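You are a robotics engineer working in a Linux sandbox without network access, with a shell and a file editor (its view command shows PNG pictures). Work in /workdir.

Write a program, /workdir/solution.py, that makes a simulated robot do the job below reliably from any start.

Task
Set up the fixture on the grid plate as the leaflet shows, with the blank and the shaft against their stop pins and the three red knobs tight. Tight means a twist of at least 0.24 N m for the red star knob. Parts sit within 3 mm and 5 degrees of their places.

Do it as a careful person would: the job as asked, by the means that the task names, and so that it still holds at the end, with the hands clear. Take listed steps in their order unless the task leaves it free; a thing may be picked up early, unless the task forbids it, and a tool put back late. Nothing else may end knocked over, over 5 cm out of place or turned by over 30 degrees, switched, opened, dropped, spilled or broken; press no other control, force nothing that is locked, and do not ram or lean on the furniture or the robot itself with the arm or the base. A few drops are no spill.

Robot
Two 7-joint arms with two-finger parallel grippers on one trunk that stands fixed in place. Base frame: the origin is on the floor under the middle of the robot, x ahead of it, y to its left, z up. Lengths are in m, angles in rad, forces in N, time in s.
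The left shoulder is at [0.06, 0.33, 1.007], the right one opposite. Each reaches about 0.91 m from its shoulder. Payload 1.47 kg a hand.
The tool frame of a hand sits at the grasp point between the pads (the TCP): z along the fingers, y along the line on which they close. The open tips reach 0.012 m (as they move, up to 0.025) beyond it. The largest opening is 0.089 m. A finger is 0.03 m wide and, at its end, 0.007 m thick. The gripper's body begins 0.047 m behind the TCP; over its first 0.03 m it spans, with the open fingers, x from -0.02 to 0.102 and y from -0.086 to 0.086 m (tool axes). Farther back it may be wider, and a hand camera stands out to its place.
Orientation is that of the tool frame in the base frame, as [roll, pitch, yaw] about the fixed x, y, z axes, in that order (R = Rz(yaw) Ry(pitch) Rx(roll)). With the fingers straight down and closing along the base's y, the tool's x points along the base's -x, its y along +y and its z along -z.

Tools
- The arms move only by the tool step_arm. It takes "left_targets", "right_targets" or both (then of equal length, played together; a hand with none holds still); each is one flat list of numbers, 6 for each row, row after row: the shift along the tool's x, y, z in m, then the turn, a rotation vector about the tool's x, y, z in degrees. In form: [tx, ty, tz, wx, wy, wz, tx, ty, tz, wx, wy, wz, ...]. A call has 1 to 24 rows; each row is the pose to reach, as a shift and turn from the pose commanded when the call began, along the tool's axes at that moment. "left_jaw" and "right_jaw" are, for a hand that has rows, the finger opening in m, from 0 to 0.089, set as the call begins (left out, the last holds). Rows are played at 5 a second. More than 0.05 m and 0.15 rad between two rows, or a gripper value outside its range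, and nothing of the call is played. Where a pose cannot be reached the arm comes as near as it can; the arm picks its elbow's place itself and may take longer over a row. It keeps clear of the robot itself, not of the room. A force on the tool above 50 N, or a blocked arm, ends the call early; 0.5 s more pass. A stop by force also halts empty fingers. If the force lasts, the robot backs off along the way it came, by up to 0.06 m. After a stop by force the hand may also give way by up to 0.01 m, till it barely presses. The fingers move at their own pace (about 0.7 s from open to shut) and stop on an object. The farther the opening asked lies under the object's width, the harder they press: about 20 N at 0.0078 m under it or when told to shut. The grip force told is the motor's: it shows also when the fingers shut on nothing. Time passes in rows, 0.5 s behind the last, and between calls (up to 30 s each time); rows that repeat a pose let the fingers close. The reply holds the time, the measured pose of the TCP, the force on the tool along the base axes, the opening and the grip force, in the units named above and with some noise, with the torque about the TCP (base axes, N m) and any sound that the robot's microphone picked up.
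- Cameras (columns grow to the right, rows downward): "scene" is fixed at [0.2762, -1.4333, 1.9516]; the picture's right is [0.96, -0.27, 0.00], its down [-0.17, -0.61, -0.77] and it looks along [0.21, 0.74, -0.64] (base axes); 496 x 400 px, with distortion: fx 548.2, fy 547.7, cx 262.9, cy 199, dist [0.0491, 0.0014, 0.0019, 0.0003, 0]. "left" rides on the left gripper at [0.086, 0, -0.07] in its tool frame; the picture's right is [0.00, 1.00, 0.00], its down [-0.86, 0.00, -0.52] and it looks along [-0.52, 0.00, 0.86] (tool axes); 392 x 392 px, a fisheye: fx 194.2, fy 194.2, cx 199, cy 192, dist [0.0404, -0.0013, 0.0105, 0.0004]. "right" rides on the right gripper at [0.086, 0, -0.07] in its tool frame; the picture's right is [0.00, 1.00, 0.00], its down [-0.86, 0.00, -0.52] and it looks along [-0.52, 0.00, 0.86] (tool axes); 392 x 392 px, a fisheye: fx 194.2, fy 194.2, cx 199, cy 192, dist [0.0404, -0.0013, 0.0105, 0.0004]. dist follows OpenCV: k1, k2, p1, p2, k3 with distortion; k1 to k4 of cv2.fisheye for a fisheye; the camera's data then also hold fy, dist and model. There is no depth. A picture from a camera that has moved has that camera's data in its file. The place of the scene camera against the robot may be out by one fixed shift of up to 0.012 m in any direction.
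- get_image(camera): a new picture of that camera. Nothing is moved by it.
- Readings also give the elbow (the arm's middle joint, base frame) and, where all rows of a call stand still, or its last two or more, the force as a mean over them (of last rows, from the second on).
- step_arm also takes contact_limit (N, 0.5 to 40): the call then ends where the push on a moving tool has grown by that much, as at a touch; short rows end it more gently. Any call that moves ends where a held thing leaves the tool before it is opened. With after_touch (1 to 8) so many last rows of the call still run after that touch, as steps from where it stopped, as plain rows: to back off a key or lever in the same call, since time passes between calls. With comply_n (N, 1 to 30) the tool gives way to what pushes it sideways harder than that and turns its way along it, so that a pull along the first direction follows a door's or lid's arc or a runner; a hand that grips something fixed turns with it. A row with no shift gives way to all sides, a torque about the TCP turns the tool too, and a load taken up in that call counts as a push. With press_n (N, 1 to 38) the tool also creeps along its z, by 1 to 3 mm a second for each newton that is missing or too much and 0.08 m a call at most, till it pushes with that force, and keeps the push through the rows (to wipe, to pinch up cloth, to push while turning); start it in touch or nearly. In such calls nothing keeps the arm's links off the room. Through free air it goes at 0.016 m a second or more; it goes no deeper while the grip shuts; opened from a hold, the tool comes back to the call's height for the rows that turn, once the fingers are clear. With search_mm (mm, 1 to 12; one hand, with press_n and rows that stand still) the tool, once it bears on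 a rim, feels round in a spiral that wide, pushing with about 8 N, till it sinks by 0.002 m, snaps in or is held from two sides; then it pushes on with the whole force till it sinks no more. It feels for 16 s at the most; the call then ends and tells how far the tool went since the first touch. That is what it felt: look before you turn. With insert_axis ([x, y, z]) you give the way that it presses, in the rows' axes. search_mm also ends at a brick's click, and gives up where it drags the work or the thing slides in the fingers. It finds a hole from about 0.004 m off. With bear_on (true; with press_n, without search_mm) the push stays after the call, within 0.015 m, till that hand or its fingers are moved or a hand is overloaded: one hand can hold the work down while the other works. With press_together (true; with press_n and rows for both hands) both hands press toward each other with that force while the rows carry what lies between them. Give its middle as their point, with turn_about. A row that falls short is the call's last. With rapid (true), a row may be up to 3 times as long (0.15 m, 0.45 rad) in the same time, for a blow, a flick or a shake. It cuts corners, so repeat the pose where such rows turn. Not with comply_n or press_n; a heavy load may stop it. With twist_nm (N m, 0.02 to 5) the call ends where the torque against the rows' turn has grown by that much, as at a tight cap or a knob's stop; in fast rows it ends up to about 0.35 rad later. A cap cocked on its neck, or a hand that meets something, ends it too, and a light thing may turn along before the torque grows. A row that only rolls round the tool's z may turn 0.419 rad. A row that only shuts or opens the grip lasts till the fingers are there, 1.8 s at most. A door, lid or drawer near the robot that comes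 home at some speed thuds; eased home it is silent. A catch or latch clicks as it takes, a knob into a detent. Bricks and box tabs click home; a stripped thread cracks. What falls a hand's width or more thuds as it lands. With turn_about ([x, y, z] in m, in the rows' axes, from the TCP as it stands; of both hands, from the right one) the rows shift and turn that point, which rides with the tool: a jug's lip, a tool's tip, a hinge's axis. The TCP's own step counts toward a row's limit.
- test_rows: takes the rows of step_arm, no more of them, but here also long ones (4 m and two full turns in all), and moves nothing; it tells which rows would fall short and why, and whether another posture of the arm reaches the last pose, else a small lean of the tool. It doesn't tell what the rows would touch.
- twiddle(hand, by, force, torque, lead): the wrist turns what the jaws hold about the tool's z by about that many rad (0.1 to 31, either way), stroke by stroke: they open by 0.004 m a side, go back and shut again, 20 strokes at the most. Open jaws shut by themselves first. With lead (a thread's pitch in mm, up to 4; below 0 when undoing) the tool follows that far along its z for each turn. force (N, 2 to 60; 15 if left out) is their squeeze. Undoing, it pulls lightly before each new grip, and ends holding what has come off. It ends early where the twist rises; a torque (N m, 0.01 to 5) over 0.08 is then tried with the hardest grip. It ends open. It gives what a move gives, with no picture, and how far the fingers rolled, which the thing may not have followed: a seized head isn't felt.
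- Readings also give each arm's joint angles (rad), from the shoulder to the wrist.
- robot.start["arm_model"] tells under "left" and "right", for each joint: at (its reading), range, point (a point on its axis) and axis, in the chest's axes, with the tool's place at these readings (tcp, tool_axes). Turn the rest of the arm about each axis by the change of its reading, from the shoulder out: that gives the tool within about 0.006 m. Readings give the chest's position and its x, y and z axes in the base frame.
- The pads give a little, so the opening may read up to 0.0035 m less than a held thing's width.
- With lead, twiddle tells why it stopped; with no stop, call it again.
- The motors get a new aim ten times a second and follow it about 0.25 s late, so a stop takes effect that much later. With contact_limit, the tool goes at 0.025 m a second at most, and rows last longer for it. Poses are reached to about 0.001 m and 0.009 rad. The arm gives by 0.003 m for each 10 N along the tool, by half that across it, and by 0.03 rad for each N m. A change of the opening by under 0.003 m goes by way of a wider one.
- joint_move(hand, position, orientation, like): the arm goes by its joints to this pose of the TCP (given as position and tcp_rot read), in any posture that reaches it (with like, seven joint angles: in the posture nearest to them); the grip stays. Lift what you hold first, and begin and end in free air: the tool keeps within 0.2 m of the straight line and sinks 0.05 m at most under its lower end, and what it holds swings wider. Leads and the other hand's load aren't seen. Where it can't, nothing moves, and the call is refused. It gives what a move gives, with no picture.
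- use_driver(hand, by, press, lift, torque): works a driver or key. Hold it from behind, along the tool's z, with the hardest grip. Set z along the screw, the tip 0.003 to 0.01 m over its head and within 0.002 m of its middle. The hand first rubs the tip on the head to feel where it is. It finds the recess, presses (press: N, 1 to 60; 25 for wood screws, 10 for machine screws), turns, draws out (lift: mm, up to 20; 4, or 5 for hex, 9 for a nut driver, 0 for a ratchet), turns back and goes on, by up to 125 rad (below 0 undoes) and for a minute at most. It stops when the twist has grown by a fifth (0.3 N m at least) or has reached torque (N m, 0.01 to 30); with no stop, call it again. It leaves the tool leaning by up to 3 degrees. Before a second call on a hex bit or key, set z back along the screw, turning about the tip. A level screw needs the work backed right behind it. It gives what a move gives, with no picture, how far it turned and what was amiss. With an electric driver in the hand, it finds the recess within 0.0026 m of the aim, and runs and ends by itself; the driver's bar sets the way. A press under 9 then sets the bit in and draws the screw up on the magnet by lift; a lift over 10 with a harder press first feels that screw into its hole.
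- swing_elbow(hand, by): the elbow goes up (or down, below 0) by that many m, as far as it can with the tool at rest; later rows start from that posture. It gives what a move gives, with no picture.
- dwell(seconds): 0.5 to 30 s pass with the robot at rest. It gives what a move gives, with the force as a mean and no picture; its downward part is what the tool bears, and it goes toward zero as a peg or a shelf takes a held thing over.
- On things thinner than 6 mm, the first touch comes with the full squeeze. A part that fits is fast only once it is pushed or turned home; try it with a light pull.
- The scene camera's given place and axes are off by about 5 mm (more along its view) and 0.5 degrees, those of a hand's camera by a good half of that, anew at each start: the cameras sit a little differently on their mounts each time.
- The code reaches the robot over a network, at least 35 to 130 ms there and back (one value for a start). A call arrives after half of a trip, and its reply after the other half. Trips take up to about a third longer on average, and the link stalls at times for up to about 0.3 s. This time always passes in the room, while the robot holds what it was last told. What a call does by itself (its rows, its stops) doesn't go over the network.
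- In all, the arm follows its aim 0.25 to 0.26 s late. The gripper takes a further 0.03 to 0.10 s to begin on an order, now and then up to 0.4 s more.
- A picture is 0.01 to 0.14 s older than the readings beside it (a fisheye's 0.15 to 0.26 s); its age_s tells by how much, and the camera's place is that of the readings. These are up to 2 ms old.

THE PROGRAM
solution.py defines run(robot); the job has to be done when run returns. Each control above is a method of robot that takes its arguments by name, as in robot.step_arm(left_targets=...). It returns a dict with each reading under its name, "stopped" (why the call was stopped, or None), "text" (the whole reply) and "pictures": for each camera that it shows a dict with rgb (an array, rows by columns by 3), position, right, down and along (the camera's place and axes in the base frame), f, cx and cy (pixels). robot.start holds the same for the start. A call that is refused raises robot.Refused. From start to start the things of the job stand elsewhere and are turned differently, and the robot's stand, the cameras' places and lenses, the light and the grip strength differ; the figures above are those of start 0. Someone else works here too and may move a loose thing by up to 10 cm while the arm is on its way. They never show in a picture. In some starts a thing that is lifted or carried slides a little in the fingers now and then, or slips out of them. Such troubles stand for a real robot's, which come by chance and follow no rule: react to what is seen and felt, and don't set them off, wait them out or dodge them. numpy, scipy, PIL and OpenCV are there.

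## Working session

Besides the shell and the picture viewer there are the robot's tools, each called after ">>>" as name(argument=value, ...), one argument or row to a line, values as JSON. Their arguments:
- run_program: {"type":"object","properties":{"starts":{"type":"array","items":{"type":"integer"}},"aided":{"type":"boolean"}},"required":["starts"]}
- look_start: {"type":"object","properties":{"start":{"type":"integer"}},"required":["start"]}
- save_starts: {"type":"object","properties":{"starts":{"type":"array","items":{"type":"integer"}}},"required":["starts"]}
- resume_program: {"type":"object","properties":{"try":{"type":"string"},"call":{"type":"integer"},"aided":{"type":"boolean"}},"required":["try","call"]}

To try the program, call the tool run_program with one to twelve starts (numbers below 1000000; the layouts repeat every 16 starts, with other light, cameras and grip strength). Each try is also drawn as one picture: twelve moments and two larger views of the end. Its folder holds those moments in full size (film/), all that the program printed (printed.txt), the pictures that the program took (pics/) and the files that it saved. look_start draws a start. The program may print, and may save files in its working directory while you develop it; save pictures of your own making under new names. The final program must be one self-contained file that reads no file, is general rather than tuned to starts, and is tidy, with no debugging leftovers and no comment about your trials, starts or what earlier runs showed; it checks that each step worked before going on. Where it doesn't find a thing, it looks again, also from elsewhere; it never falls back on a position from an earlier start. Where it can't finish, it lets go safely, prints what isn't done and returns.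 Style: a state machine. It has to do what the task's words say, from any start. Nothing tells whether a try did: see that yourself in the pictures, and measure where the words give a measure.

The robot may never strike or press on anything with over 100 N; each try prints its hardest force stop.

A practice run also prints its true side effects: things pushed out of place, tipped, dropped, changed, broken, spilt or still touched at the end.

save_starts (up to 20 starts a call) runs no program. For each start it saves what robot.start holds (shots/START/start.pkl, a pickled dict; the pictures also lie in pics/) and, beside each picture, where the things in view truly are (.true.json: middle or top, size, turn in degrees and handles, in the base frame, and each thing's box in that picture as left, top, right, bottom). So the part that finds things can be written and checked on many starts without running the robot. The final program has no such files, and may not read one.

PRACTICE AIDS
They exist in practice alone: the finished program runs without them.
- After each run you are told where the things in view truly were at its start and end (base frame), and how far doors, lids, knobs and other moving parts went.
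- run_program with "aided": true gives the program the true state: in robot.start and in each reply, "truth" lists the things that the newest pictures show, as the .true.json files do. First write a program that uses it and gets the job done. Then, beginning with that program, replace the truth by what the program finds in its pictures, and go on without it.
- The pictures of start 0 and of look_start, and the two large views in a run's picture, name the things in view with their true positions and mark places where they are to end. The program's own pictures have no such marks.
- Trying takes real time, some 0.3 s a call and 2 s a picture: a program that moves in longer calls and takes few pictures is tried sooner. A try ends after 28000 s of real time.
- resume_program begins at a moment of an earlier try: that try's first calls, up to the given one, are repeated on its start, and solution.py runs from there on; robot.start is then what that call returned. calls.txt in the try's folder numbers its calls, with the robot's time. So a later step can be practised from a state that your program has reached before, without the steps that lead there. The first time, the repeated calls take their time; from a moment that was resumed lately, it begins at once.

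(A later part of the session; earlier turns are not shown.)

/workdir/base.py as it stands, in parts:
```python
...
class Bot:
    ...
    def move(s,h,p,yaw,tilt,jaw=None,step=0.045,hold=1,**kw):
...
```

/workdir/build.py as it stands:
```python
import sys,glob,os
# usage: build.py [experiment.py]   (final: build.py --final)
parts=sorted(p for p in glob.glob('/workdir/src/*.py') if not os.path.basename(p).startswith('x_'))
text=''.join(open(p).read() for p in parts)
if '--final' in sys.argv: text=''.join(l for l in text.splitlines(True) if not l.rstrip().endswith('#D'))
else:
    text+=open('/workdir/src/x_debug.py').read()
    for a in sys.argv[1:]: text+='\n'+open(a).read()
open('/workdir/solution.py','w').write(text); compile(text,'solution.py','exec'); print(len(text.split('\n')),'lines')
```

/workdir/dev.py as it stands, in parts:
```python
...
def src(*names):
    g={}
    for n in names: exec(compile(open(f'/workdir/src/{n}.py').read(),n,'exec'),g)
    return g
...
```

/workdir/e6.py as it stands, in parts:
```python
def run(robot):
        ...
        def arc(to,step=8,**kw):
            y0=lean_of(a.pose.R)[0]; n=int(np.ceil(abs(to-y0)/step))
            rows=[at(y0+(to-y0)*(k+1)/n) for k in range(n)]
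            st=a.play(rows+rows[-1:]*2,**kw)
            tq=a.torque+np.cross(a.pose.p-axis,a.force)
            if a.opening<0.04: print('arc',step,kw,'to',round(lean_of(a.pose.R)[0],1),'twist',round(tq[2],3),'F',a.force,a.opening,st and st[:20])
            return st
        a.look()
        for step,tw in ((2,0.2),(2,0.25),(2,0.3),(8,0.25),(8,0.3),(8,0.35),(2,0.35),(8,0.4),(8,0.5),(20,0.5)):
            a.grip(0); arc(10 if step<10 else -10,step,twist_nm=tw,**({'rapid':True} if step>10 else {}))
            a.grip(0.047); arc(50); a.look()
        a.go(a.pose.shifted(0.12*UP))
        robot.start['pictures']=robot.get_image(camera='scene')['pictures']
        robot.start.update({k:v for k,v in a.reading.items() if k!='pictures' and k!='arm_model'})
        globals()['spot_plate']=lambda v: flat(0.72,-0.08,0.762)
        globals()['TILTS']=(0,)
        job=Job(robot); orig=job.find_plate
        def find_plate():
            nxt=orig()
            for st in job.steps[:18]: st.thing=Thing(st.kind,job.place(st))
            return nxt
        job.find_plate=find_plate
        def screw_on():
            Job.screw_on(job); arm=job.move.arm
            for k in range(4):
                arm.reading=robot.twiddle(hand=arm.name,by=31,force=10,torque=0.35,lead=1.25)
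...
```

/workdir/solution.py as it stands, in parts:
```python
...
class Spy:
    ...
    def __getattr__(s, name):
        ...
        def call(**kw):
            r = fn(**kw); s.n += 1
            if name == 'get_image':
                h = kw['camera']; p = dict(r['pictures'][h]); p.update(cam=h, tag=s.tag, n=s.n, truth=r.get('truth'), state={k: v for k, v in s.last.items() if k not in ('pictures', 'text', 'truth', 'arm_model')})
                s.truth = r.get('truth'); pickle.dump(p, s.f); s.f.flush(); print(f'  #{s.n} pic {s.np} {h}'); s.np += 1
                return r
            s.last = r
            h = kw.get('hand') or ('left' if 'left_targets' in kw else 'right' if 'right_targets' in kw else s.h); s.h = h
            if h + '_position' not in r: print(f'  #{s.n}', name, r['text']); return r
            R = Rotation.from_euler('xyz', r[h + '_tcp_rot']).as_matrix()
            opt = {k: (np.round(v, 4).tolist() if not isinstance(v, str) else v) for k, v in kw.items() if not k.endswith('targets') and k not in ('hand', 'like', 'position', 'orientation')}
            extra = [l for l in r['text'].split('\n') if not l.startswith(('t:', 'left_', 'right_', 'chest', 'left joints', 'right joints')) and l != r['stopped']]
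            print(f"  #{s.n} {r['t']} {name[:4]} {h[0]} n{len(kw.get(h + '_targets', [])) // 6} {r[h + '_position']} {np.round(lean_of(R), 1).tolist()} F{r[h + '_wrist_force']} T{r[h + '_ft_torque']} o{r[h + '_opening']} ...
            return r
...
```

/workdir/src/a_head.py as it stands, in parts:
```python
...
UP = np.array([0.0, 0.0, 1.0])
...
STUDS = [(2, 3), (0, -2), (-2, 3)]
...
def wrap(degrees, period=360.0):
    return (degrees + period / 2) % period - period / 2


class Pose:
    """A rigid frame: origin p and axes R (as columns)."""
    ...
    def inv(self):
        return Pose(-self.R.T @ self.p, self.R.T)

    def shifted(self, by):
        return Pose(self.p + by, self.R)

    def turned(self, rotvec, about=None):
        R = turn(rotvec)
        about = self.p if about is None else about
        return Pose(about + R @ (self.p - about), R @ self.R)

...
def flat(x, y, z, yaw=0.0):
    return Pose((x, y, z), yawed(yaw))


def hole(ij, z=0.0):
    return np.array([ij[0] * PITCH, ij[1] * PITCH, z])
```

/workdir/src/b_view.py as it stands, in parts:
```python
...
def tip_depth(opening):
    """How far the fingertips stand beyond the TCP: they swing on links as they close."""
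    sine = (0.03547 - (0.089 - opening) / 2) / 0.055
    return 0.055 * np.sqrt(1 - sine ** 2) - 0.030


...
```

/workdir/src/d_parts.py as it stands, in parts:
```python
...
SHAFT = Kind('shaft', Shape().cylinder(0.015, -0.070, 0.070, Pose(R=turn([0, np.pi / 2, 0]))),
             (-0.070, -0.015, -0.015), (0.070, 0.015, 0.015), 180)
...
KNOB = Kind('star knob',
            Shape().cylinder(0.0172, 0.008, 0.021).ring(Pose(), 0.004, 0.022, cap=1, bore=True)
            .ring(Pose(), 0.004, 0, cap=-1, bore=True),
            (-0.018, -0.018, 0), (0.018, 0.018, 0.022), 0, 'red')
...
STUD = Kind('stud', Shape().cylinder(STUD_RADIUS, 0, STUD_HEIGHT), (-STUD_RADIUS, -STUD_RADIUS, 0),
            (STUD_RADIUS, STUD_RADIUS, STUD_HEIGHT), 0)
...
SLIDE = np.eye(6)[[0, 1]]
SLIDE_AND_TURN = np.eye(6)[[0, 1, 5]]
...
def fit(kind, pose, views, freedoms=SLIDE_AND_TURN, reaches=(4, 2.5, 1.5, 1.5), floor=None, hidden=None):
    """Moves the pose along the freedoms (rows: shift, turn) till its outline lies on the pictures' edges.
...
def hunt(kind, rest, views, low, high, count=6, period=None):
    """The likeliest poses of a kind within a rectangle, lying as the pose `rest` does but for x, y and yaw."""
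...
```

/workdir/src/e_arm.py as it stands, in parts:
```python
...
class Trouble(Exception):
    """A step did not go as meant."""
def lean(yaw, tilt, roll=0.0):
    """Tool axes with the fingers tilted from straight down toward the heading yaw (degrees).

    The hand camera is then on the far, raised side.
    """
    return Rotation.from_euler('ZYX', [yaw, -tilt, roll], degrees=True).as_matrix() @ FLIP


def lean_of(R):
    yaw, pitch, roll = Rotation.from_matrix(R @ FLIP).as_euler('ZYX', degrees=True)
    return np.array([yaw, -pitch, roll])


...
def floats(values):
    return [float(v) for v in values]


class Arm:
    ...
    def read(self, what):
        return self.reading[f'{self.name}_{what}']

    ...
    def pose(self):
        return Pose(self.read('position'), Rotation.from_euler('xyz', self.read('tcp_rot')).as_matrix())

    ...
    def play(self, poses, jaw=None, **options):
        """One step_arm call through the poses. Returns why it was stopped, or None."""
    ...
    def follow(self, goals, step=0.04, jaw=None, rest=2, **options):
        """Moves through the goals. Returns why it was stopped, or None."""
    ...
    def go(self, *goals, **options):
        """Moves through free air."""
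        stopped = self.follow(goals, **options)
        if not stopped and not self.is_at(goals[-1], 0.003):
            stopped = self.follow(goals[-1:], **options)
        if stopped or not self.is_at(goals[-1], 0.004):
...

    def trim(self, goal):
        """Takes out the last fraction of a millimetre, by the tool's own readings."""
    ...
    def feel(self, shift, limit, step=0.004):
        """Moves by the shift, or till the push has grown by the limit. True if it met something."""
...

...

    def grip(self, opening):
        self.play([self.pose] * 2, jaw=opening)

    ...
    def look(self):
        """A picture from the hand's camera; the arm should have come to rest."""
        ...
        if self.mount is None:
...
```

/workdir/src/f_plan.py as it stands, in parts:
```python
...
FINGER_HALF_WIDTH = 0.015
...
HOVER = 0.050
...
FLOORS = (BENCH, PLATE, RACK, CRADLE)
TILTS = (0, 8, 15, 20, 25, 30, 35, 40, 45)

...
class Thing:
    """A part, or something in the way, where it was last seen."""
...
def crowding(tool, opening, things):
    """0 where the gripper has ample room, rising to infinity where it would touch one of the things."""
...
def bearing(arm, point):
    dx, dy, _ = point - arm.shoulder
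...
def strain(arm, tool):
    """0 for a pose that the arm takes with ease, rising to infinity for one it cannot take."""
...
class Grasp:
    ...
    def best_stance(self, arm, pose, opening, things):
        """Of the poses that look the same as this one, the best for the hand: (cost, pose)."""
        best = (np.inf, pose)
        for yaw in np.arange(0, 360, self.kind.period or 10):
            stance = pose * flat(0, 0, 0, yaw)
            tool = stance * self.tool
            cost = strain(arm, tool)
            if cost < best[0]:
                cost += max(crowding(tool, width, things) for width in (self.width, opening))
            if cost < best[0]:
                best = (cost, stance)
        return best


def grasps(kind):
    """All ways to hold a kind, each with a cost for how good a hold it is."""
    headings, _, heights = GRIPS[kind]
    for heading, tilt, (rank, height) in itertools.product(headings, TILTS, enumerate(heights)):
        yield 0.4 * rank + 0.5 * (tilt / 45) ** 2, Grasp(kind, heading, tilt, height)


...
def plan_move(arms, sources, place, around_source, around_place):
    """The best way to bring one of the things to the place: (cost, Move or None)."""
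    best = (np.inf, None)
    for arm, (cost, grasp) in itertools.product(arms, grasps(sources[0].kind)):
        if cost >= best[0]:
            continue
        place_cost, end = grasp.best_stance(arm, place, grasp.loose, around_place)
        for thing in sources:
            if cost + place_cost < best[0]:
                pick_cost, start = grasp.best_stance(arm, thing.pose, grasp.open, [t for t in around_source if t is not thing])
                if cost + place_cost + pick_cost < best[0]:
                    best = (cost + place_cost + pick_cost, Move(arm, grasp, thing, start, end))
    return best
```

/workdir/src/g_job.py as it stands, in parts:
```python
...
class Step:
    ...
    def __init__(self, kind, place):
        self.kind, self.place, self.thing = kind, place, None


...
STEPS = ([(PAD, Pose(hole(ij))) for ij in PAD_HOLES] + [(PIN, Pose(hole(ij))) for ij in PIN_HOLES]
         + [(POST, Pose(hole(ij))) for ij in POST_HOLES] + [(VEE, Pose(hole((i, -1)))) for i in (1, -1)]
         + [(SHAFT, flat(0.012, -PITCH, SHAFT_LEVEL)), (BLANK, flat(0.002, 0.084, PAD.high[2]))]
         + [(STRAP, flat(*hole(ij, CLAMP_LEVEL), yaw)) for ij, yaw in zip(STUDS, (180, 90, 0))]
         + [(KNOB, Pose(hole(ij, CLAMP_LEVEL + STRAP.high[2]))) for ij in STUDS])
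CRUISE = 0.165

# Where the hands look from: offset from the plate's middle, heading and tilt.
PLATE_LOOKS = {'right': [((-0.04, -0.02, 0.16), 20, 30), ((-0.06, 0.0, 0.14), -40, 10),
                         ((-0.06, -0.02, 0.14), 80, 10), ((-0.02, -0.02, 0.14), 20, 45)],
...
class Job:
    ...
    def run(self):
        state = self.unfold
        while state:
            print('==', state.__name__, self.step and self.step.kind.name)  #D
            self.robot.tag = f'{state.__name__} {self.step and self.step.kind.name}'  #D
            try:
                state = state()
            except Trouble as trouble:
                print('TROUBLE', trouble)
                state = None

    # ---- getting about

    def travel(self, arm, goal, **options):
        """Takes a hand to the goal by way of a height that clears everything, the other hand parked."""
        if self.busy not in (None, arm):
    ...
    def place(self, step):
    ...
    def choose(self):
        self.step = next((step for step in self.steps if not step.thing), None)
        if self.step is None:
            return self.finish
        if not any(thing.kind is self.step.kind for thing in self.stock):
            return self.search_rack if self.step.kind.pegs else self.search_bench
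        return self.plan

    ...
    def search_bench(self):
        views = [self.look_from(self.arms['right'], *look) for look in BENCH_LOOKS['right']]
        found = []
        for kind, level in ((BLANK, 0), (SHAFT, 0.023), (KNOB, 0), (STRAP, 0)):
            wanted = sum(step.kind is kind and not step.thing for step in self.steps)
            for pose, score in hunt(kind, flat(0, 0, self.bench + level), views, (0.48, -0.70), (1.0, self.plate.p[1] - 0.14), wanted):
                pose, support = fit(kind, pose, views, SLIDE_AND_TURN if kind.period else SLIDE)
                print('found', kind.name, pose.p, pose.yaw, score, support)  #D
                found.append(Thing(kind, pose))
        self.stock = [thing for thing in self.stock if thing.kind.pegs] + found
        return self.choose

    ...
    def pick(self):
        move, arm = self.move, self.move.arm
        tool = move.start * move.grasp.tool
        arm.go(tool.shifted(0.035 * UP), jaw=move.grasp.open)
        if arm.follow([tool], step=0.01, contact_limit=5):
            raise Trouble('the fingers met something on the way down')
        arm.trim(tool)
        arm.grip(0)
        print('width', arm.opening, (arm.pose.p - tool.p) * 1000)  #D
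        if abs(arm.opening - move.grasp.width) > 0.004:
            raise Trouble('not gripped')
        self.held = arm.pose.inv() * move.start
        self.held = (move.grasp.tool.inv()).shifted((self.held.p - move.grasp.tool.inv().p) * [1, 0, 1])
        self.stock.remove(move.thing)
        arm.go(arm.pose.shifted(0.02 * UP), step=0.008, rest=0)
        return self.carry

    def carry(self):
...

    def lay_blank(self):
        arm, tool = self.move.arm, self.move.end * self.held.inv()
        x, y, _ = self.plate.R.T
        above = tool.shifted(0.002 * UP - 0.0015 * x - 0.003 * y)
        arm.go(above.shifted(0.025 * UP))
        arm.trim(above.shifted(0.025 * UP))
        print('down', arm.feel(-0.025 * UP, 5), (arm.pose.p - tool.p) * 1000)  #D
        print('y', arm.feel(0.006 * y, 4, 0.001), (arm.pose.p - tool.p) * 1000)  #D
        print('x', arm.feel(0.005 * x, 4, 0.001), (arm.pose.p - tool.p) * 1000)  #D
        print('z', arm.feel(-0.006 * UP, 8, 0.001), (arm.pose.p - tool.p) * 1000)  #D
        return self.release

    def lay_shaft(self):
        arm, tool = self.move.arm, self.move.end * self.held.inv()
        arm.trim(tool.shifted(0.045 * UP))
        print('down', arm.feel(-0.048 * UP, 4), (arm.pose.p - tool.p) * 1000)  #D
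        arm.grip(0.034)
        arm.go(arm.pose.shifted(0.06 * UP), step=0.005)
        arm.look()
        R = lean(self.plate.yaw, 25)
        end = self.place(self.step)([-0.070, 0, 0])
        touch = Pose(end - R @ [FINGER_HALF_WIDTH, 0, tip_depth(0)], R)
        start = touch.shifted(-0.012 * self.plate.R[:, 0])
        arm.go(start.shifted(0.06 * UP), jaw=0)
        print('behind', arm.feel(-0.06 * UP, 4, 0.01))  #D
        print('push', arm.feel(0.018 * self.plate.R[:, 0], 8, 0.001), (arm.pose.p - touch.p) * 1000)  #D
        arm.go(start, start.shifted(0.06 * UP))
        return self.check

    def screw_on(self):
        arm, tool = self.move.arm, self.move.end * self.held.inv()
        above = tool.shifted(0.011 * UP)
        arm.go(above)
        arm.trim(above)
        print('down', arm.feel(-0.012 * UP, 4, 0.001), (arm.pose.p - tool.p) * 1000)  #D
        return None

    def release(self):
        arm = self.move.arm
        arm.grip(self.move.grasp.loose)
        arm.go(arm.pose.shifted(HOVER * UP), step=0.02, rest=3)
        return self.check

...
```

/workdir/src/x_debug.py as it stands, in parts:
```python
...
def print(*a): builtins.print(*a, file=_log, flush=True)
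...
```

```bash
cd /workdir; grep -E "^arc" runs/016_start0/log.txt | cut -c1-170; sed -i 's/np.round(v, 4).tolist() if not isinstance(v, str) else v/np.round(v, 4).tolist() if not isinstance(v, (str, bool)) else v/' src/x_debug.py; tail -3 runs/016_start0/calls.txt; cat t12.py
```

```text
arc 2 {'twist_nm': 0.2} to 50.0 twist -0.049 F [-0.6 -0.9  0.4] 0.0358 stopped in row 2 (ri
arc 2 {'twist_nm': 0.25} to 49.1 twist 0.004 F [-1.   0.2  1. ] 0.0356 stopped in row 2 (ri
arc 2 {'twist_nm': 0.3} to 47.1 twist -0.033 F [-0.9 -0.1  0.6] 0.0361 stopped in row 3 (ri
arc 8 {'twist_nm': 0.25} to 10.2 twist 0.048 F [ 0.9  2.2 -0.1] 0.0363 None
arc 8 {'twist_nm': 0.3} to 10.3 twist 0.194 F [2.6 1.4 0.1] 0.0356 None
arc 8 {'twist_nm': 0.35} to 10.3 twist 0.208 F [-0.8  0.2 -1.6] 0.036 None
arc 2 {'twist_nm': 0.35} to 24.7 twist -0.101 F [ 1.4  0.8 -0.5] 0.035 stopped in row 15 (r
arc 8 {'twist_nm': 0.4} to 10.4 twist 0.263 F [ 2.1  3.1 -0.3] 0.0358 None
arc 8 {'twist_nm': 0.5} to 10.6 twist 0.17 F [ 0.4  0.1 -0.3] 0.0359 None
627 1117.8 s get_image
628 1119.2 s step_arm
629 1122.9 s step_arm
from dev import *
g=src('a_head','b_view','c_plate','d_parts','e_arm'); globals().update(g)
np.set_printoptions(precision=2,suppress=True)
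P0,nom,view0=setup2(g,'013_start0',0)
V={'right':[view0(i) for i in range(1,5)],'left':[view0(i) for i in range(5,9)]}
plate,m,e=calibrate(V,flat(.72,-.08,.762),nom)
P,_,view=setup2(g,sys.argv[1],0)
ims=[]
for i in range(len(P)):
    v=view(i,m); c=plate(hole((2,3),0.080))
    rgb,seen=v.from_above(c[0]+np.arange(0.03,-0.03,-0.0002),c[1]+np.arange(0.03,-0.03,-0.0002),c[2])
    red=colourfulness(rgb,'red')
    pol=cv2.warpPolar(red,(150,360),(150,150),150,cv2.INTER_LINEAR)
    r=(pol[:,50:]>0.5).sum(1)+50; a=np.radians(np.arange(360))
    sp=[np.sum((r-r.mean())*np.exp(1j*k*a))/180 for k in range(5,10)]
    print(i,'r',r.mean()*.2,np.abs(sp)*.2,'angle',-np.degrees(np.angle(sp[2]))/7)
    ims.append(gam(rgb*100))
save('a',np.hstack(ims[:6]))
```

```bash
cd /workdir && python3 t12.py 016; grep -B1 -A1 "twist_nm" runs/016_start0/log.txt | grep "^  #" | cut -c1-190 | head -30
```

```text
0 r 18.412777777777777 [0.82 0.63 1.07 0.18 0.42] angle -13.077780609123119
1 r 18.526666666666667 [0.68 0.73 0.96 0.22 0.27] angle -11.717840677093088
2 r 18.430555555555554 [0.59 0.76 0.77 0.27 0.17] angle -11.063552882345007
3 r 18.259444444444444 [0.69 0.61 0.59 0.27 0.16] angle -12.68150227859889
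4 r 18.371666666666666 [0.53 0.76 0.73 0.31 0.27] angle -13.253034081396821
5 r 18.421666666666667 [0.66 0.71 0.84 0.3  0.23] angle -13.04594166682031
6 r 18.25611111111111 [0.64 0.73 0.52 0.47 0.11] angle -14.631996227593685
7 r 18.40277777777778 [0.84 0.6  1.1  0.14 0.32] angle -14.132130948541686
8 r 18.559444444444445 [0.89 0.69 1.15 0.18 0.35] angle -14.774763459365031
9 r 18.445 [0.94 0.46 1.33 0.03 0.45] angle -15.181976951513183
  #4 1056.2 step r n2 [0.7751, 0.0045, 0.8546] [50.3, 35.1, -0.1] F[-0.6, -0.8, -0.5] T[0.0, -0.07, 0.1] o0.0358 g20.1 q4=1.183 {'right_jaw': 0.0}  
  #5 1057.0 step r n23 [0.7752, 0.0047, 0.8546] [50.0, 35.1, -0.1] F[-0.6, -0.9, 0.4] T[-0.01, -0.02, -0.05] o0.0358 g20.6 q4=1.185 {'twist_nm': 0.2} STOP 2: the torque grew by the amount as
  #6 1058.2 step r n2 [0.7752, 0.0047, 0.8546] [50.1, 35.1, -0.2] F[0.2, 0.1, -0.2] T[0.01, -0.02, -0.01] o0.0466 g0.0 q4=1.185 {'right_jaw': 0.047}  
  #9 1060.6 step r n2 [0.7757, 0.0049, 0.8547] [50.2, 35.1, -0.1] F[-2.8, -0.8, 1.0] T[-0.02, -0.03, 0.07] o0.0356 g19.7 q4=1.18 {'right_jaw': 0.0}  
  #10 1061.5 step r n23 [0.7757, 0.005, 0.8546] [49.1, 35.2, 0.2] F[-1.0, 0.2, 1.0] T[-0.01, -0.05, 0.01] o0.0356 g20.1 q4=1.185 {'twist_nm': 0.25} STOP 2: the torque grew by the amount aske
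  #11 1063.1 step r n2 [0.7757, 0.005, 0.8546] [49.3, 35.2, 0.2] F[-0.3, 0.1, 0.4] T[0.01, 0.03, -0.01] o0.0465 g0.1 q4=1.185 {'right_jaw': 0.047}  
  #14 1065.5 step r n2 [0.7757, 0.0051, 0.8549] [50.2, 35.0, -0.6] F[-0.3, -0.5, 1.6] T[0.02, 0.04, 0.05] o0.0357 g20.5 q4=1.183 {'right_jaw': 0.0}  
  #15 1066.6 step r n23 [0.7759, 0.0054, 0.8548] [47.1, 35.0, 0.4] F[-0.9, -0.1, 0.6] T[0.0, -0.03, -0.03] o0.0361 g20.3 q4=1.192 {'twist_nm': 0.3} STOP 3: the torque grew by the amount aske
  #16 1068.2 step r n2 [0.776, 0.0054, 0.8548] [47.2, 35.0, 0.3] F[0.6, -0.2, 0.5] T[-0.01, -0.01, 0.02] o0.0474 g0.1 q4=1.19 {'right_jaw': 0.047}  
  #19 1071.0 step r n2 [0.7757, 0.0048, 0.8549] [50.2, 35.1, 0.0] F[-1.0, -1.0, 1.6] T[0.0, -0.01, 0.1] o0.0357 g19.5 q4=1.178 {'right_jaw': 0.0}  
  #20 1074.0 step r n8 [0.7741, 0.0089, 0.854] [10.2, 35.1, -0.2] F[0.9, 2.2, -0.1] T[-0.08, 0.09, 0.06] o0.0363 g19.8 q4=1.241 {'twist_nm': 0.25}  
  #21 1075.1 step r n2 [0.7737, 0.0082, 0.8539] [10.2, 35.2, -0.2] F[-0.4, 0.8, -0.8] T[-0.01, 0.0, 0.01] o0.0469 g0.1 q4=1.246 {'right_jaw': 0.047}  
  #24 1078.3 step r n2 [0.7759, 0.0052, 0.8545] [49.9, 34.8, -0.2] F[0.4, -0.4, -0.5] T[0.01, 0.06, 0.07] o0.0358 g20.3 q4=1.178 {'right_jaw': 0.0}  
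  #25 1081.1 step r n7 [0.7741, 0.0087, 0.8542] [10.3, 35.3, 0.3] F[2.6, 1.4, 0.1] T[0.07, -0.05, 0.2] o0.0356 g19.8 q4=1.25 {'twist_nm': 0.3}  
  #26 1082.2 step r n2 [0.7734, 0.0084, 0.8549] [9.6, 34.8, 0.5] F[0.5, -0.2, -0.4] T[-0.03, 0.03, 0.0] o0.0464 g0.1 q4=1.246 {'right_jaw': 0.047}  
  #29 1085.6 step r n2 [0.7753, 0.0048, 0.854] [50.4, 35.2, -0.4] F[0.1, -0.2, -0.6] T[0.06, -0.02, -0.03] o0.0357 g19.9 q4=1.187 {'right_jaw': 0.0}  
  #30 1090.1 step r n8 [0.7746, 0.0091, 0.8542] [10.3, 34.8, -0.0] F[-0.8, 0.2, -1.6] T[-0.01, -0.02, 0.21] o0.036 g19.5 q4=1.234 {'twist_nm': 0.35}  
  #31 1092.0 step r n2 [0.7741, 0.008, 0.8546] [9.8, 34.7, 0.0] F[0.6, 0.1, -0.2] T[-0.03, -0.01, -0.02] o0.0468 g0.0 q4=1.237 {'right_jaw': 0.047}  
  #34 1095.6 step r n2 [0.7758, 0.0051, 0.8547] [50.2, 34.9, -0.1] F[0.5, 1.4, 0.0] T[-0.03, 0.03, 0.02] o0.0356 g19.6 q4=1.176 {'right_jaw': 0.0}  
  #35 1100.0 step r n23 [0.7742, 0.0075, 0.8544] [24.7, 35.2, -0.1] F[1.4, 0.8, -0.5] T[0.01, -0.03, -0.1] o0.035 g20.6 q4=1.281 {'twist_nm': 0.35} STOP 15: the torque grew by the amount ask
  #36 1101.1 step r n2 [0.7742, 0.0075, 0.8543] [24.7, 35.2, -0.1] F[0.2, 0.1, -0.4] T[0.01, -0.01, -0.02] o0.0472 g0.1 q4=1.281 {'right_jaw': 0.047}  
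  #39 1104.6 step r n2 [0.7756, 0.005, 0.8551] [49.8, 35.1, 0.3] F[-0.3, 0.1, -0.8] T[-0.01, 0.04, -0.02] o0.0355 g20.0 q4=1.182 {'right_jaw': 0.0}  
  #40 1107.4 step r n7 [0.7738, 0.009, 0.854] [10.4, 35.3, -0.2] F[2.1, 3.1, -0.3] T[-0.02, -0.04, 0.28] o0.0358 g20.1 q4=1.253 {'twist_nm': 0.4}  
  #41 1108.5 step r n2 [0.7739, 0.0078, 0.8539] [10.4, 35.3, -0.2] F[0.1, -0.7, 0.5] T[-0.02, 0.01, 0.01] o0.0472 g0.1 q4=1.253 {'right_jaw': 0.047}  
  #44 1111.9 step r n2 [0.7755, 0.0051, 0.8544] [49.7, 34.7, 0.1] F[-0.3, 0.1, 0.2] T[0.08, 0.06, 0.04] o0.0355 g19.8 q4=1.178 {'right_jaw': 0.0}  
  #45 1114.7 step r n7 [0.7742, 0.009, 0.8539] [10.6, 35.2, -0.1] F[0.4, 0.1, -0.3] T[-0.06, -0.06, 0.17] o0.0359 g19.8 q4=1.25 {'twist_nm': 0.5}  
  #46 1115.8 step r n2 [0.7743, 0.0091, 0.855] [10.1, 35.2, -0.1] F[-0.3, -0.4, -0.2] T[-0.02, 0.01, -0.02] o0.0465 g0.1 q4=1.246 {'right_jaw': 0.047}  
```

```bash
cd /workdir && python3 - <<'EOF'
s=open('e6.py').read()
a=s.index("        for step,tw in ((2,0.2)"); b=s.index("        a.go(a.pose.shifted(0.12*UP))")
s=s[:a]+'''        a.grip(0)
        def nudge(deg,n=1):
            T=a.pose; row=T.inv()*T.turned(-np.radians(deg)*UP,axis)
            r=np.r_[row.p,Rotation.from_matrix(row.R).as_rotvec(degrees=True)]
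            a.reading=robot.step_arm(right_targets=floats(np.concatenate([r*(k+1)/n for k in range(n)])))
            print('nudge',deg,round(lean_of(a.pose.R)[0],1),'twist',round((a.torque+np.cross(a.pose.p-axis,a.force))[2],3),a.force,a.opening)
        for k in range(36): nudge(0.8)
        a.grip(0.047); arc(50); a.look()
'''+s[b:]
open('e6.py','w').write(s)
EOF
python3 build.py e6.py
```

```text
1167 lines
```

>>> resume_program(
  try="015_start0",
  call=579,
)

```text
start 0: the program ran to its end; ended at 1347 s after 122 calls; force stops 0; side effects: none; picture: runs/017_start0/film.png
truly, at the start (base frame, m): red-banded rest pad middle [0.566, 0.334, 0.76], turned -94.0 degrees; red-banded rest pad middle [0.563, 0.283, 0.76], turned -94.0 degrees; red-banded rest pad middle [0.559, 0.232, 0.76], turned -94.0 degrees; blue-banded stop pin middle [0.556, 0.181, 0.768], turned -94.0 degrees; blue-banded stop pin middle [0.553, 0.13, 0.768], turned -94.0 degrees; blue-banded stop pin middle [0.624, 0.33, 0.768], turned -94.0 degrees; blue-banded stop pin middle [0.621, 0.279, 0.768], turned -94.0 degrees; yellow-banded heel post middle [0.617, 0.228, 0.778], turned -94.0 degrees; yellow-banded heel post middle [0.614, 0.177, 0.778], turned -94.0 degrees; yellow-banded heel post middle [0.611, 0.126, 0.778], turned -94.0 degrees; black vee block middle [0.681, 0.284, 0.768], turned -94.0 degrees; black vee block middle [0.673, 0.164, 0.768], turned -94.0 degrees; square aluminium blank middle [0.86, -0.346, 0.758], turned -105.0 degrees; turned aluminium shaft middle [0.815, -0.484, 0.763], turned -65.0 degrees; steel strap clamp middle [0.59, -0.328, 0.746], turned -96.0 degrees; steel strap clamp middle [0.558, -0.233, 0.746], turned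 -72.0 degrees
truly, at the end (base frame, m): red-banded rest pad middle [0.72, -0.02, 0.762], turned -110.0 degrees; blue-banded stop pin middle [0.811, -0.11, 0.771], turned -124.0 degrees; blue-banded stop pin middle [0.781, -0.02, 0.77], turned -73.0 degrees; blue-banded stop pin middle [0.69, 0.041, 0.77], turned -162.0 degrees; blue-banded stop pin middle [0.75, 0.04, 0.77], turned -125.0 degrees; yellow-banded heel post middle [0.63, 0.01, 0.78], turned -100.0 degrees; yellow-banded heel post middle [0.81, 0.01, 0.78], turned -79.0 degrees; yellow-banded heel post middle [0.72, -0.17, 0.78], turned -49.0 degrees; black vee block middle [0.75, -0.11, 0.77], turned -90.0 degrees; black vee block middle [0.69, -0.11, 0.77], turned -90.0 degrees; square aluminium blank middle [0.723, 0.004, 0.792], turned -90.0 degrees; turned aluminium shaft middle [0.734, -0.11, 0.795], turned -90.0 degrees; steel strap clamp middle [0.72, -0.142, 0.816], turned -90.0 degrees; steel strap clamp middle [0.781, 0.01, 0.816], turned 1.0 degrees; steel strap clamp middle [0.659, 0.011, 0.816], turned -176.0 degrees; red star knob middle [0.72, -0.14, 0.833], turned -31.0 degrees
```

```bash
cd /workdir; ./lg 017 | cut -c1-400
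```

```text
nudge 0.8 49.7 twist 0.265 [0.9 0.  0. ] 0.0357
nudge 0.8 49.0 twist 0.248 [1.  1.5 0.3] 0.0357
nudge 0.8 48.1 twist 0.283 [ 0.4 -0.3 -0.2] 0.0359
nudge 0.8 47.5 twist 0.249 [ 1.5 -0.4 -0.4] 0.0359
nudge 0.8 46.6 twist 0.256 [1.9 0.7 0. ] 0.0359
nudge 0.8 46.0 twist 0.248 [1.7 2.1 0.2] 0.0359
nudge 0.8 45.0 twist 0.252 [-0.3  1.4  1.1] 0.0359
nudge 0.8 44.0 twist 0.165 [ 4.5  2.9 -0.2] 0.0359
nudge 0.8 43.2 twist 0.053 [ 3.3  4.2 -0.4] 0.0359
nudge 0.8 42.3 twist 0.1 [-0.8 -0.7  3.4] 0.0359
nudge 0.8 41.4 twist 0.224 [ 0.3 -0.5  0.8] 0.0359
nudge 0.8 40.7 twist 0.235 [ 0.1 -0.9  0.5] 0.0359
nudge 0.8 40.0 twist 0.193 [1.  0.2 0.6] 0.0359
nudge 0.8 39.1 twist 0.071 [-1.7 -1.4  1.6] 0.0359
nudge 0.8 38.2 twist 0.032 [-2.5 -0.5  2.1] 0.0354
nudge 0.8 37.3 twist 0.12 [-0.6 -0.5  0.1] 0.0354
nudge 0.8 36.6 twist 0.157 [-0.1  0.4 -0.2] 0.0354
nudge 0.8 35.8 twist 0.142 [ 0.4 -0.1 -0.4] 0.0354
nudge 0.8 35.0 twist 0.095 [0.  0.9 0.4] 0.0354
nudge 0.8 34.2 twist 0.142 [ 0.3 -0.2  0.2] 0.0354
nudge 0.8 33.5 twist 0.192 [0.5 0.  1. ] 0.035
nudge 0.8 32.7 twist 0.14 [1.1 0.7 0.2] 0.035
nudge 0.8 31.8 twist 0.107 [ 0.6 -0.9  0.1] 0.035
nudge 0.8 31.1 twist 0.161 [-0.9 -0.6  0.8] 0.035
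nudge 0.8 30.2 twist 0.155 [-0.1 -1.  -0.4] 0.035
nudge 0.8 29.6 twist 0.191 [-0.5 -0.5  0.3] 0.0347
nudge 0.8 28.8 twist 0.245 [ 1.  -0.4  0.2] 0.0347
nudge 0.8 28.0 twist 0.345 [0.  0.9 0.4] 0.0347
nudge 0.8 27.3 twist 0.345 [ 1.6 -0.1 -0.4] 0.0347
nudge 0.8 26.7 twist 0.363 [ 0.2 -0.4 -0.7] 0.0347
nudge 0.8 25.7 twist 0.362 [2.9 0.9 0. ] 0.0347
nudge 0.8 25.1 twist 0.357 [ 1.3 -0.6  1.4] 0.0347
nudge 0.8 24.3 twist 0.37 [1.2 0.4 1.2] 0.0347
nudge 0.8 23.3 twist 0.407 [0.8 0.8 0.9] 0.0352
nudge 0.8 22.7 twist 0.322 [1.8 0.4 1.1] 0.0352
nudge 0.8 21.8 twist 0.335 [3.8 0.6 0.3] 0.0352
== unfold None
== find_plate None
plate [ 0.7198 -0.0805  0.7623] -0.0651302108723051 0.1924186477048375
== search_bench star knob
found star knob [ 0.5899 -0.4365  0.7403] 0.0 0.8879134058952332 0.89041096
found star knob [ 0.6609 -0.4522  0.7403] 0.0 0.8769524097442627 0.90466595
== plan star knob
plan 1.7299270433761424 right 0 [ 0.5899 -0.4365  0.7403] -10.000000000000002 [ 0.7197 -0.1405  0.8223] 89.93486978912769 False
refit [ 0.9303 -0.1298  0.    ] 0.0 0.71368974
width 0.0345 [-0.4479 -0.4524 -0.0086]
in hand [-1.78  0.    0.17  0.66] 0.0345
in hand [-5.08 -2.73  1.3   0.72] 0.0345
== screw_on star knob
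down True [0.258  0.3295 8.2999]
twiddle 9, 0.3283, 1.3041]
right_position: [0.7199, -0.14, 0.8561]
right_tcp_rot: [3.138, -0.012, -2.62]
right_wrist_force: [0.4, -0.3, 0.8]
right_mean force: [0.03, 0.07, -0.25]
right_ft_torque: [-0.01, -0.03, -0.03]
right_opening: 0.0521
right_grasp_force: 0.0
right_joint angles: [0.482, 0.955, -0.398, 0.974, 0.335, 1.279, 2.761]
right_elbow: [0.3055, -0.2268, 1.1382]
chest position: [0.0, 0.0001, 1.0069]
chest axes: [[1.0, 0.0, 0.0], [0.0, 1.0, 0.0], [0.0, 0.0, 1.0]]
fingers rolled: 19.897
strokes: 7
twiddle 19, 0.3283, 1.3041]
right_position: [0.7204, -0.1401, 0.8538]
right_tcp_rot: [3.128, 0.0, -2.627]
right_wrist_force: [0.5, -0.1, 0.5]
right_mean force: [-0.05, 0.09, -0.02]
right_ft_torque: [-0.01, -0.01, 0.02]
right_opening: 0.0521
right_grasp_force: 0.1
right_joint angles: [0.476, 0.946, -0.386, 0.998, 0.34, 1.257, 2.761]
right_elbow: [0.3055, -0.2248, 1.1406]
chest position: [0.0, 0.0001, 1.0069]
chest axes: [[1.0, 0.0, 0.0], [0.0, 1.0, 0.0], [0.0, 0.0, 1.0]]
fingers rolled: 15.708
strokes: 6
twiddle ht_tcp_rot: [-3.14, 0.016, -1.189]
right_wrist_force: [-0.3, -0.6, -0.2]
right_mean force: [-0.02, 0.25, -0.19]
right_ft_torque: [-0.01, -0.01, -0.02]
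right_opening: 0.0521
right_grasp_force: 0.1
right_joint angles: [0.353, 0.909, -0.147, 1.021, 0.14, 1.218, 1.403]
right_elbow: [0.3086, -0.2469, 1.1445]
chest position: [0.0, 0.0001, 1.0069]
chest axes: [[1.0, 0.0, 0.0], [0.0, 1.0, 0.0], [0.0, 0.0, 1.0]]
fingers rolled: 2.339
strokes: 3
stopped: the twist at the wrist rose to the torque asked for
vert 2 0.25 [-0.8594 -0.     -0.    ] [-0.04 -0.06 -0.2 ] stopped in row 2 (ri
vert 2 0.3 [-1.0886  0.     -0.0679] [-0.04 -0.05 -0.09] stopped in row 3 (ri
vert 2 0.35 [-1.3751  0.     -0.0679] [ 0.13  0.   -0.05] stopped in row 3 (ri
vert 8 0.4 [-4.6983 -0.     -0.1825] [ 0.05 -0.08 -0.29] stopped in row 2 (ri
vert 8 0.5 [-39.5914   0.      -0.    ] [0.04 0.06 0.33] None
```

```bash
cd /workdir
python3 - <<'EOF'
s=open('src/e_arm.py').read()
s=s.replace('''    def grip(self, opening):''','''    def nudge(self, degrees, axis):
        """Turns on by a little about an upright axis. Returns the twist about it that the hand then meets."""
        self.play([self.pose.turned(np.radians(degrees) * UP, axis)])
        return -np.sign(degrees) * (self.torque + np.cross(self.pose.p - axis, self.force))[2]

    def grip(self, opening):''')
open('src/e_arm.py','w').write(s)

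s=open('src/f_plan.py').read()
s=s.replace('''def grasps(kind):''','''    def sweep(self, arm, seat, things):
        """The knob's poses, clockwise, through which the hand can turn it in one stroke."""
        middle = bearing(arm, seat.p)
        stances = [flat(*seat.p, middle + yaw) for yaw in range(96, -97, -8)]
        free = [strain(arm, s * self.tool) + crowding(s * self.tool, self.open, things) < np.inf for s in stances]
        runs = [[s for s, _ in run] for ok, run in itertools.groupby(zip(stances, free), lambda pair: pair[1]) if ok]
        return max(runs, key=len, default=[])


def grasps(kind):''').replace("        return best\n\n\n    def sweep","        return best\n\n    def sweep")
s=s.replace('''        place_cost, end = grasp.best_stance(arm, place, grasp.loose, around_place)
''','''        if grasp.kind is KNOB:
            sweep = grasp.sweep(arm, place, around_place)
            place_cost, end = (20 / len(sweep), sweep[0]) if len(sweep) > 8 else (np.inf, None)
        else:
            place_cost, end = grasp.best_stance(arm, place, grasp.loose, around_place)
''')
open('src/f_plan.py','w').write(s)

s=open('src/d_parts.py').read()
s+='''

def find(kind, rest, views, low, high, count=6, period=None):
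    """The likeliest poses of a kind within a rectangle, fitted and best first: (merit, pose)."""
    period = kind.period if period is None else period
    found = []
    for pose, score in hunt(kind, rest, views, low, high, count, period):
        guesses = [pose.turned(np.radians(yaw) * UP) for yaw in ((0, -2, 2) if period else (0,))]
        pose, support = max((fit(kind, guess, views, SLIDE_AND_TURN if period else SLIDE) for guess in guesses),
                            key=lambda fitted: fitted[1])
        found.append(((score + support) / 2, pose))
    return sorted(found, key=lambda item: -item[0])
'''
open('src/d_parts.py','w').write(s)

s=open('src/g_job.py').read()
a=s.index("    def lay_blank"); b=s.index("    def release")
s=s[:a]+'''    def lay_blank(self):
        arm, tool = self.move.arm, self.move.end * self.held.inv()
        x, y, _ = self.plate.R.T
        above = tool.shifted(0.027 * UP - 0.002 * x - 0.003 * y)
        arm.go(above)
        arm.trim(above)
        if arm.feel(-0.025 * UP, 5):
            raise Trouble('the blank met something on the way down')
        snug = tool.shifted(OVERTRAVEL * (x + y))
        for _ in range(3):
            if np.linalg.norm((snug.p - arm.pose.p)[:2]) < 0.0003 or arm.feel((snug.p - arm.pose.p) * [1, 1, 0], 5, 0.001):
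                break
        print('blank', (arm.pose.p - tool.p) * 1000)  #D
        arm.feel(-0.005 * UP, 4, 0.001)
        print('blank', (arm.pose.p - tool.p) * 1000)  #D
        return self.release

    def lay_shaft(self):
        arm, tool = self.move.arm, self.move.end * self.held.inv()
        arm.trim(tool.shifted(0.045 * UP))
        arm.feel(-0.048 * UP, 4)
        print('down', (arm.pose.p - tool.p) * 1000)  #D
        arm.grip(0.034)
        arm.go(arm.pose.shifted(0.06 * UP), step=0.005)
        arm.look()
        return self.push_shaft

    def push_shaft(self):
        arm, ahead = self.move.arm, self.plate.R[:, 0]
        R = lean(self.plate.yaw, 25)
        end = self.place(self.step)([SHAFT.low[0] + OVERTRAVEL, 0, 0])
        touch = Pose(end - R @ [FINGER_HALF_WIDTH, 0, tip_depth(0)], R)
        start = touch.shifted(-0.014 * ahead)
        arm.go(start.shifted(0.06 * UP), jaw=0)
        if arm.feel(-0.06 * UP, 4, 0.01):
            raise Trouble('no room behind the shaft')
        arm.follow([touch.shifted(-0.001 * ahead)], 0.002, contact_limit=8)
        arm.feel((touch.p - arm.pose.p) @ ahead * ahead, 5, 0.001)
        print('push', (arm.pose.p - touch.p) * 1000)  #D
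        arm.go(start, start.shifted(0.06 * UP), rest=3)
        return self.check

    def screw_on(self):
        arm, grasp, seat = self.move.arm, self.move.grasp, self.place(self.step)
        sweep = grasp.sweep(arm, seat, self.things())
        above = (sweep[0] * self.held.inv()).shifted((THREAD + 0.003) * UP)
        arm.go(above)
        arm.trim(above)
        touched = arm.feel(-0.008 * UP, 4, 0.001)
        height = (arm.pose * self.held).p[2] - seat.p[2]
        print('down', touched, height, len(sweep))  #D
        if not touched:
            raise Trouble('the knob did not meet its stud')
        tool, turned = self.held.inv(), 0.0
        while turned < 9 * 360:
            rows = []
            for stance in sweep[1:]:
                rows.append((stance * tool).shifted(max(height - LEAD * (turned + 8 * len(rows)) / 360, 0) * UP))
            stopped = arm.play(rows[:23] + rows[:23][-1:], twist_nm=0.15)
            turned += wrap(lean_of(rows[0].R)[0] - lean_of(arm.pose.R)[0] - 90) + 98
            arm.grip(grasp.open + 0.002)
            if stopped:
                break
            tool = grasp.tool
            arm.go((sweep[0] * tool).shifted((rows[-1].p[2] - (sweep[-1] * tool).p[2]) * UP)) if grasp.tilt < 0 else None  #D
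            lift = max(height - LEAD * turned / 360, 0) * UP
            back = [(stance * tool).shifted(lift) for stance in sweep[:23][::-1]]
            arm.play(back + back[-1:])
            arm.grip(0)
        print('turns', turned / 360, stopped)  #D
        arm.go(arm.pose.shifted(HOVER * UP), step=0.02, rest=3)
        return self.check

    def tighten(self):
        step = next((step for step in self.steps if step.kind is KNOB and step.twist < TIGHT), None)
        if step is None:
            return self.finish
        arm, seat = self.arms['right'], self.place(step)
        things = [thing for thing in self.things() if thing is not step.thing]
        grasp, sweep = next((g, s) for _, g in grasps(KNOB) for s in [g.sweep(arm, seat, things)] if len(s) > 10)
        tool = sweep[len(sweep) // 2 - 5] * grasp.tool
        self.travel(arm, tool.shifted(HOVER * UP), jaw=grasp.open + 0.002)
        arm.look()
        if arm.follow([tool], step=0.01, contact_limit=5):
            raise Trouble('the fingers met something on the way down')
        arm.trim(tool)
        arm.grip(0)
        twists = [0.0]
        while len(twists) < 80 and step.twist < FIRM:
            twists.append(arm.nudge(-1.0, seat.p))
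            step.twist = max(step.twist, min(twists[-2:]))
        print('twists', np.round(twists, 2).tolist(), arm.read('grasp_force'))  #D
        arm.grip(grasp.open + 0.002)
        arm.go(arm.pose.shifted(HOVER * UP), step=0.02, rest=3)
        arm.look()
        if step.twist < TIGHT:
            raise Trouble('a knob is not tight')
        return self.tighten

'''+s[b:]
s=s.replace("self.kind, self.place, self.thing = kind, place, None","self.kind, self.place, self.thing, self.twist = kind, place, None, 0.0")
s=s.replace("CRUISE = 0.165","CRUISE = 0.165\nOVERTRAVEL = 0.0005\nTHREAD, LEAD = 0.009, 0.00125\nTIGHT, FIRM = 0.26, 0.31")
s=s.replace("        if self.step is None:\n            return self.finish","        if self.step is None:\n            return self.tighten")
a=s.index("            for pose, score in hunt(kind, flat(0, 0, self.bench + level)"); b=s.index("                found.append(Thing(kind, pose))")
s=s[:a]+'''            for merit, pose in find(kind, flat(0, 0, self.bench + level), views, (0.48, -0.70), (1.0, self.plate.p[1] - 0.14), wanted + 2)[:wanted]:
                print('found', kind.name, pose.p, pose.yaw, merit)  #D
'''+s[b:]
s=s.replace('''                print('TROUBLE', trouble)
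''','''                print('TROUBLE', trouble)
                builtins.print('TROUBLE', self.step and self.step.kind.name, state.__name__, trouble)  #D
                self.robot.get_image(camera='scene')  #D
                self.busy.look()  #D
                self.busy.go(self.busy.pose.shifted(0.06 * UP), rest=3)  #D
                self.busy.look()  #D
''')
s=s.replace("            arm.go((sweep[0] * tool).shifted((rows[-1].p[2] - (sweep[-1] * tool).p[2]) * UP)) if grasp.tilt < 0 else None  #D\n","")
s=s.replace("        arm.go(arm.pose.shifted(0.02 * UP), step=0.008, rest=0)\n","        arm.go(arm.pose.shifted(0.02 * UP), step=0.008, rest=0)\n        print('lifted', arm.opening, arm.read('grasp_force'))  #D\n")
open('src/g_job.py','w').write(s)
s=open('src/f_plan.py').read()
s=s.replace("range(96, -97, -8)","range(88, -89, -8)")
open('src/f_plan.py','w').write(s)
EOF
cat > t13.py <<'EOF'
from dev import *
import time
g=src('a_head','b_view','c_plate','d_parts','e_arm','f_plan','g_job'); globals().update(g)
class A: pass
arm=A(); arm.shoulder=np.array([0.06,-0.33,1.007]); plate=flat(.72,-.08,.762)
things=[Thing(STUD,plate*Pose(hole(ij))) for ij in STUDS]+[Thing(k,plate*p) for k,p in STEPS if k is not KNOB]
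for k,p in STEPS[-3:]:
    t=time.time()
    print([(gr.tilt,len(gr.sweep(arm,plate*p,things))) for _,gr in grasps(KNOB)],time.time()-t)
EOF
python3 t13.py; python3 build.py; sed -n '/def screw_on/,/def tighten/p' src/g_job.py
```

```text
[(0, 0), (8, 0), (15, 0), (20, 0), (25, 7), (30, 11), (35, 13), (40, 13), (45, 15)] 0.0825800895690918
[(0, 23), (8, 23), (15, 23), (20, 23), (25, 23), (30, 23), (35, 23), (40, 23), (45, 23)] 0.08379697799682617
[(0, 23), (8, 23), (15, 23), (20, 23), (25, 23), (30, 23), (35, 23), (40, 23), (45, 23)] 0.08760833740234375
1211 lines
    def screw_on(self):
        arm, grasp, seat = self.move.arm, self.move.grasp, self.place(self.step)
        sweep = grasp.sweep(arm, seat, self.things())
        above = (sweep[0] * self.held.inv()).shifted((THREAD + 0.003) * UP)
        arm.go(above)
        arm.trim(above)
        touched = arm.feel(-0.008 * UP, 4, 0.001)
        height = (arm.pose * self.held).p[2] - seat.p[2]
        print('down', touched, height, len(sweep))  #D
        if not touched:
            raise Trouble('the knob did not meet its stud')
        tool, turned = self.held.inv(), 0.0
        while turned < 9 * 360:
            rows = []
            for stance in sweep[1:]:
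                rows.append((stance * tool).shifted(max(height - LEAD * (turned + 8 * len(rows)) / 360, 0) * UP))
            stopped = arm.play(rows[:23] + rows[:23][-1:], twist_nm=0.15)
            turned += wrap(lean_of(rows[0].R)[0] - lean_of(arm.pose.R)[0] - 90) + 98
            arm.grip(grasp.open + 0.002)
            if stopped:
                break
            tool = grasp.tool
            lift = max(height - LEAD * turned / 360, 0) * UP
            back = [(stance * tool).shifted(lift) for stance in sweep[:23][::-1]]
            arm.play(back + back[-1:])
            arm.grip(0)
        print('turns', turned / 360, stopped)  #D
        arm.go(arm.pose.shifted(HOVER * UP), step=0.02, rest=3)
        return self.check

    def tighten(self):
```

```bash
cd /workdir && python3 - <<'EOF'
s=open('src/f_plan.py').read()
s=s.replace("for yaw in range(88, -89, -8)]","for yaw in SWEEP_STEP * np.arange(11, -12, -1)]").replace("TILTS = (","SWEEP_STEP = 7.5\nTILTS = (")
open('src/f_plan.py','w').write(s)
s=open('src/g_job.py').read()
a=s.index("        tool, turned = self.held.inv(), 0.0"); b=s.index("        print('turns'")
s=s[:a]+'''        tool, turned, stopped = self.held.inv(), 0.0, None
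        while turned < 9 * 360:
            rows = [(stance * tool).shifted(max(height - LEAD * (turned + SWEEP_STEP * k) / 360, 0) * UP) for k, stance in enumerate(sweep)]
            stopped = arm.play(rows[1:] + rows[-1:], twist_nm=0.15)
            turned += SWEEP_STEP * (len(sweep) - 1)
            arm.grip(grasp.open + 0.002)
            if stopped:
                break
            tool = grasp.tool
            rows = [(stance * tool).shifted(max(height - LEAD * turned / 360, 0) * UP) for stance in sweep[::-1]]
            arm.play(rows[1:] + rows[-1:])
            arm.grip(0)
'''+s[b:]
open('src/g_job.py','w').write(s)
EOF
python3 t13.py; python3 build.py
```

```text
[(0, 0), (8, 0), (15, 0), (20, 0), (25, 7), (30, 11), (35, 13), (40, 15), (45, 15)] 0.09462904930114746
[(0, 23), (8, 23), (15, 23), (20, 23), (25, 23), (30, 23), (35, 23), (40, 23), (45, 23)] 0.09139490127563477
[(0, 23), (8, 23), (15, 23), (20, 23), (25, 23), (30, 23), (35, 23), (40, 23), (45, 23)] 0.09980154037475586
1209 lines
```

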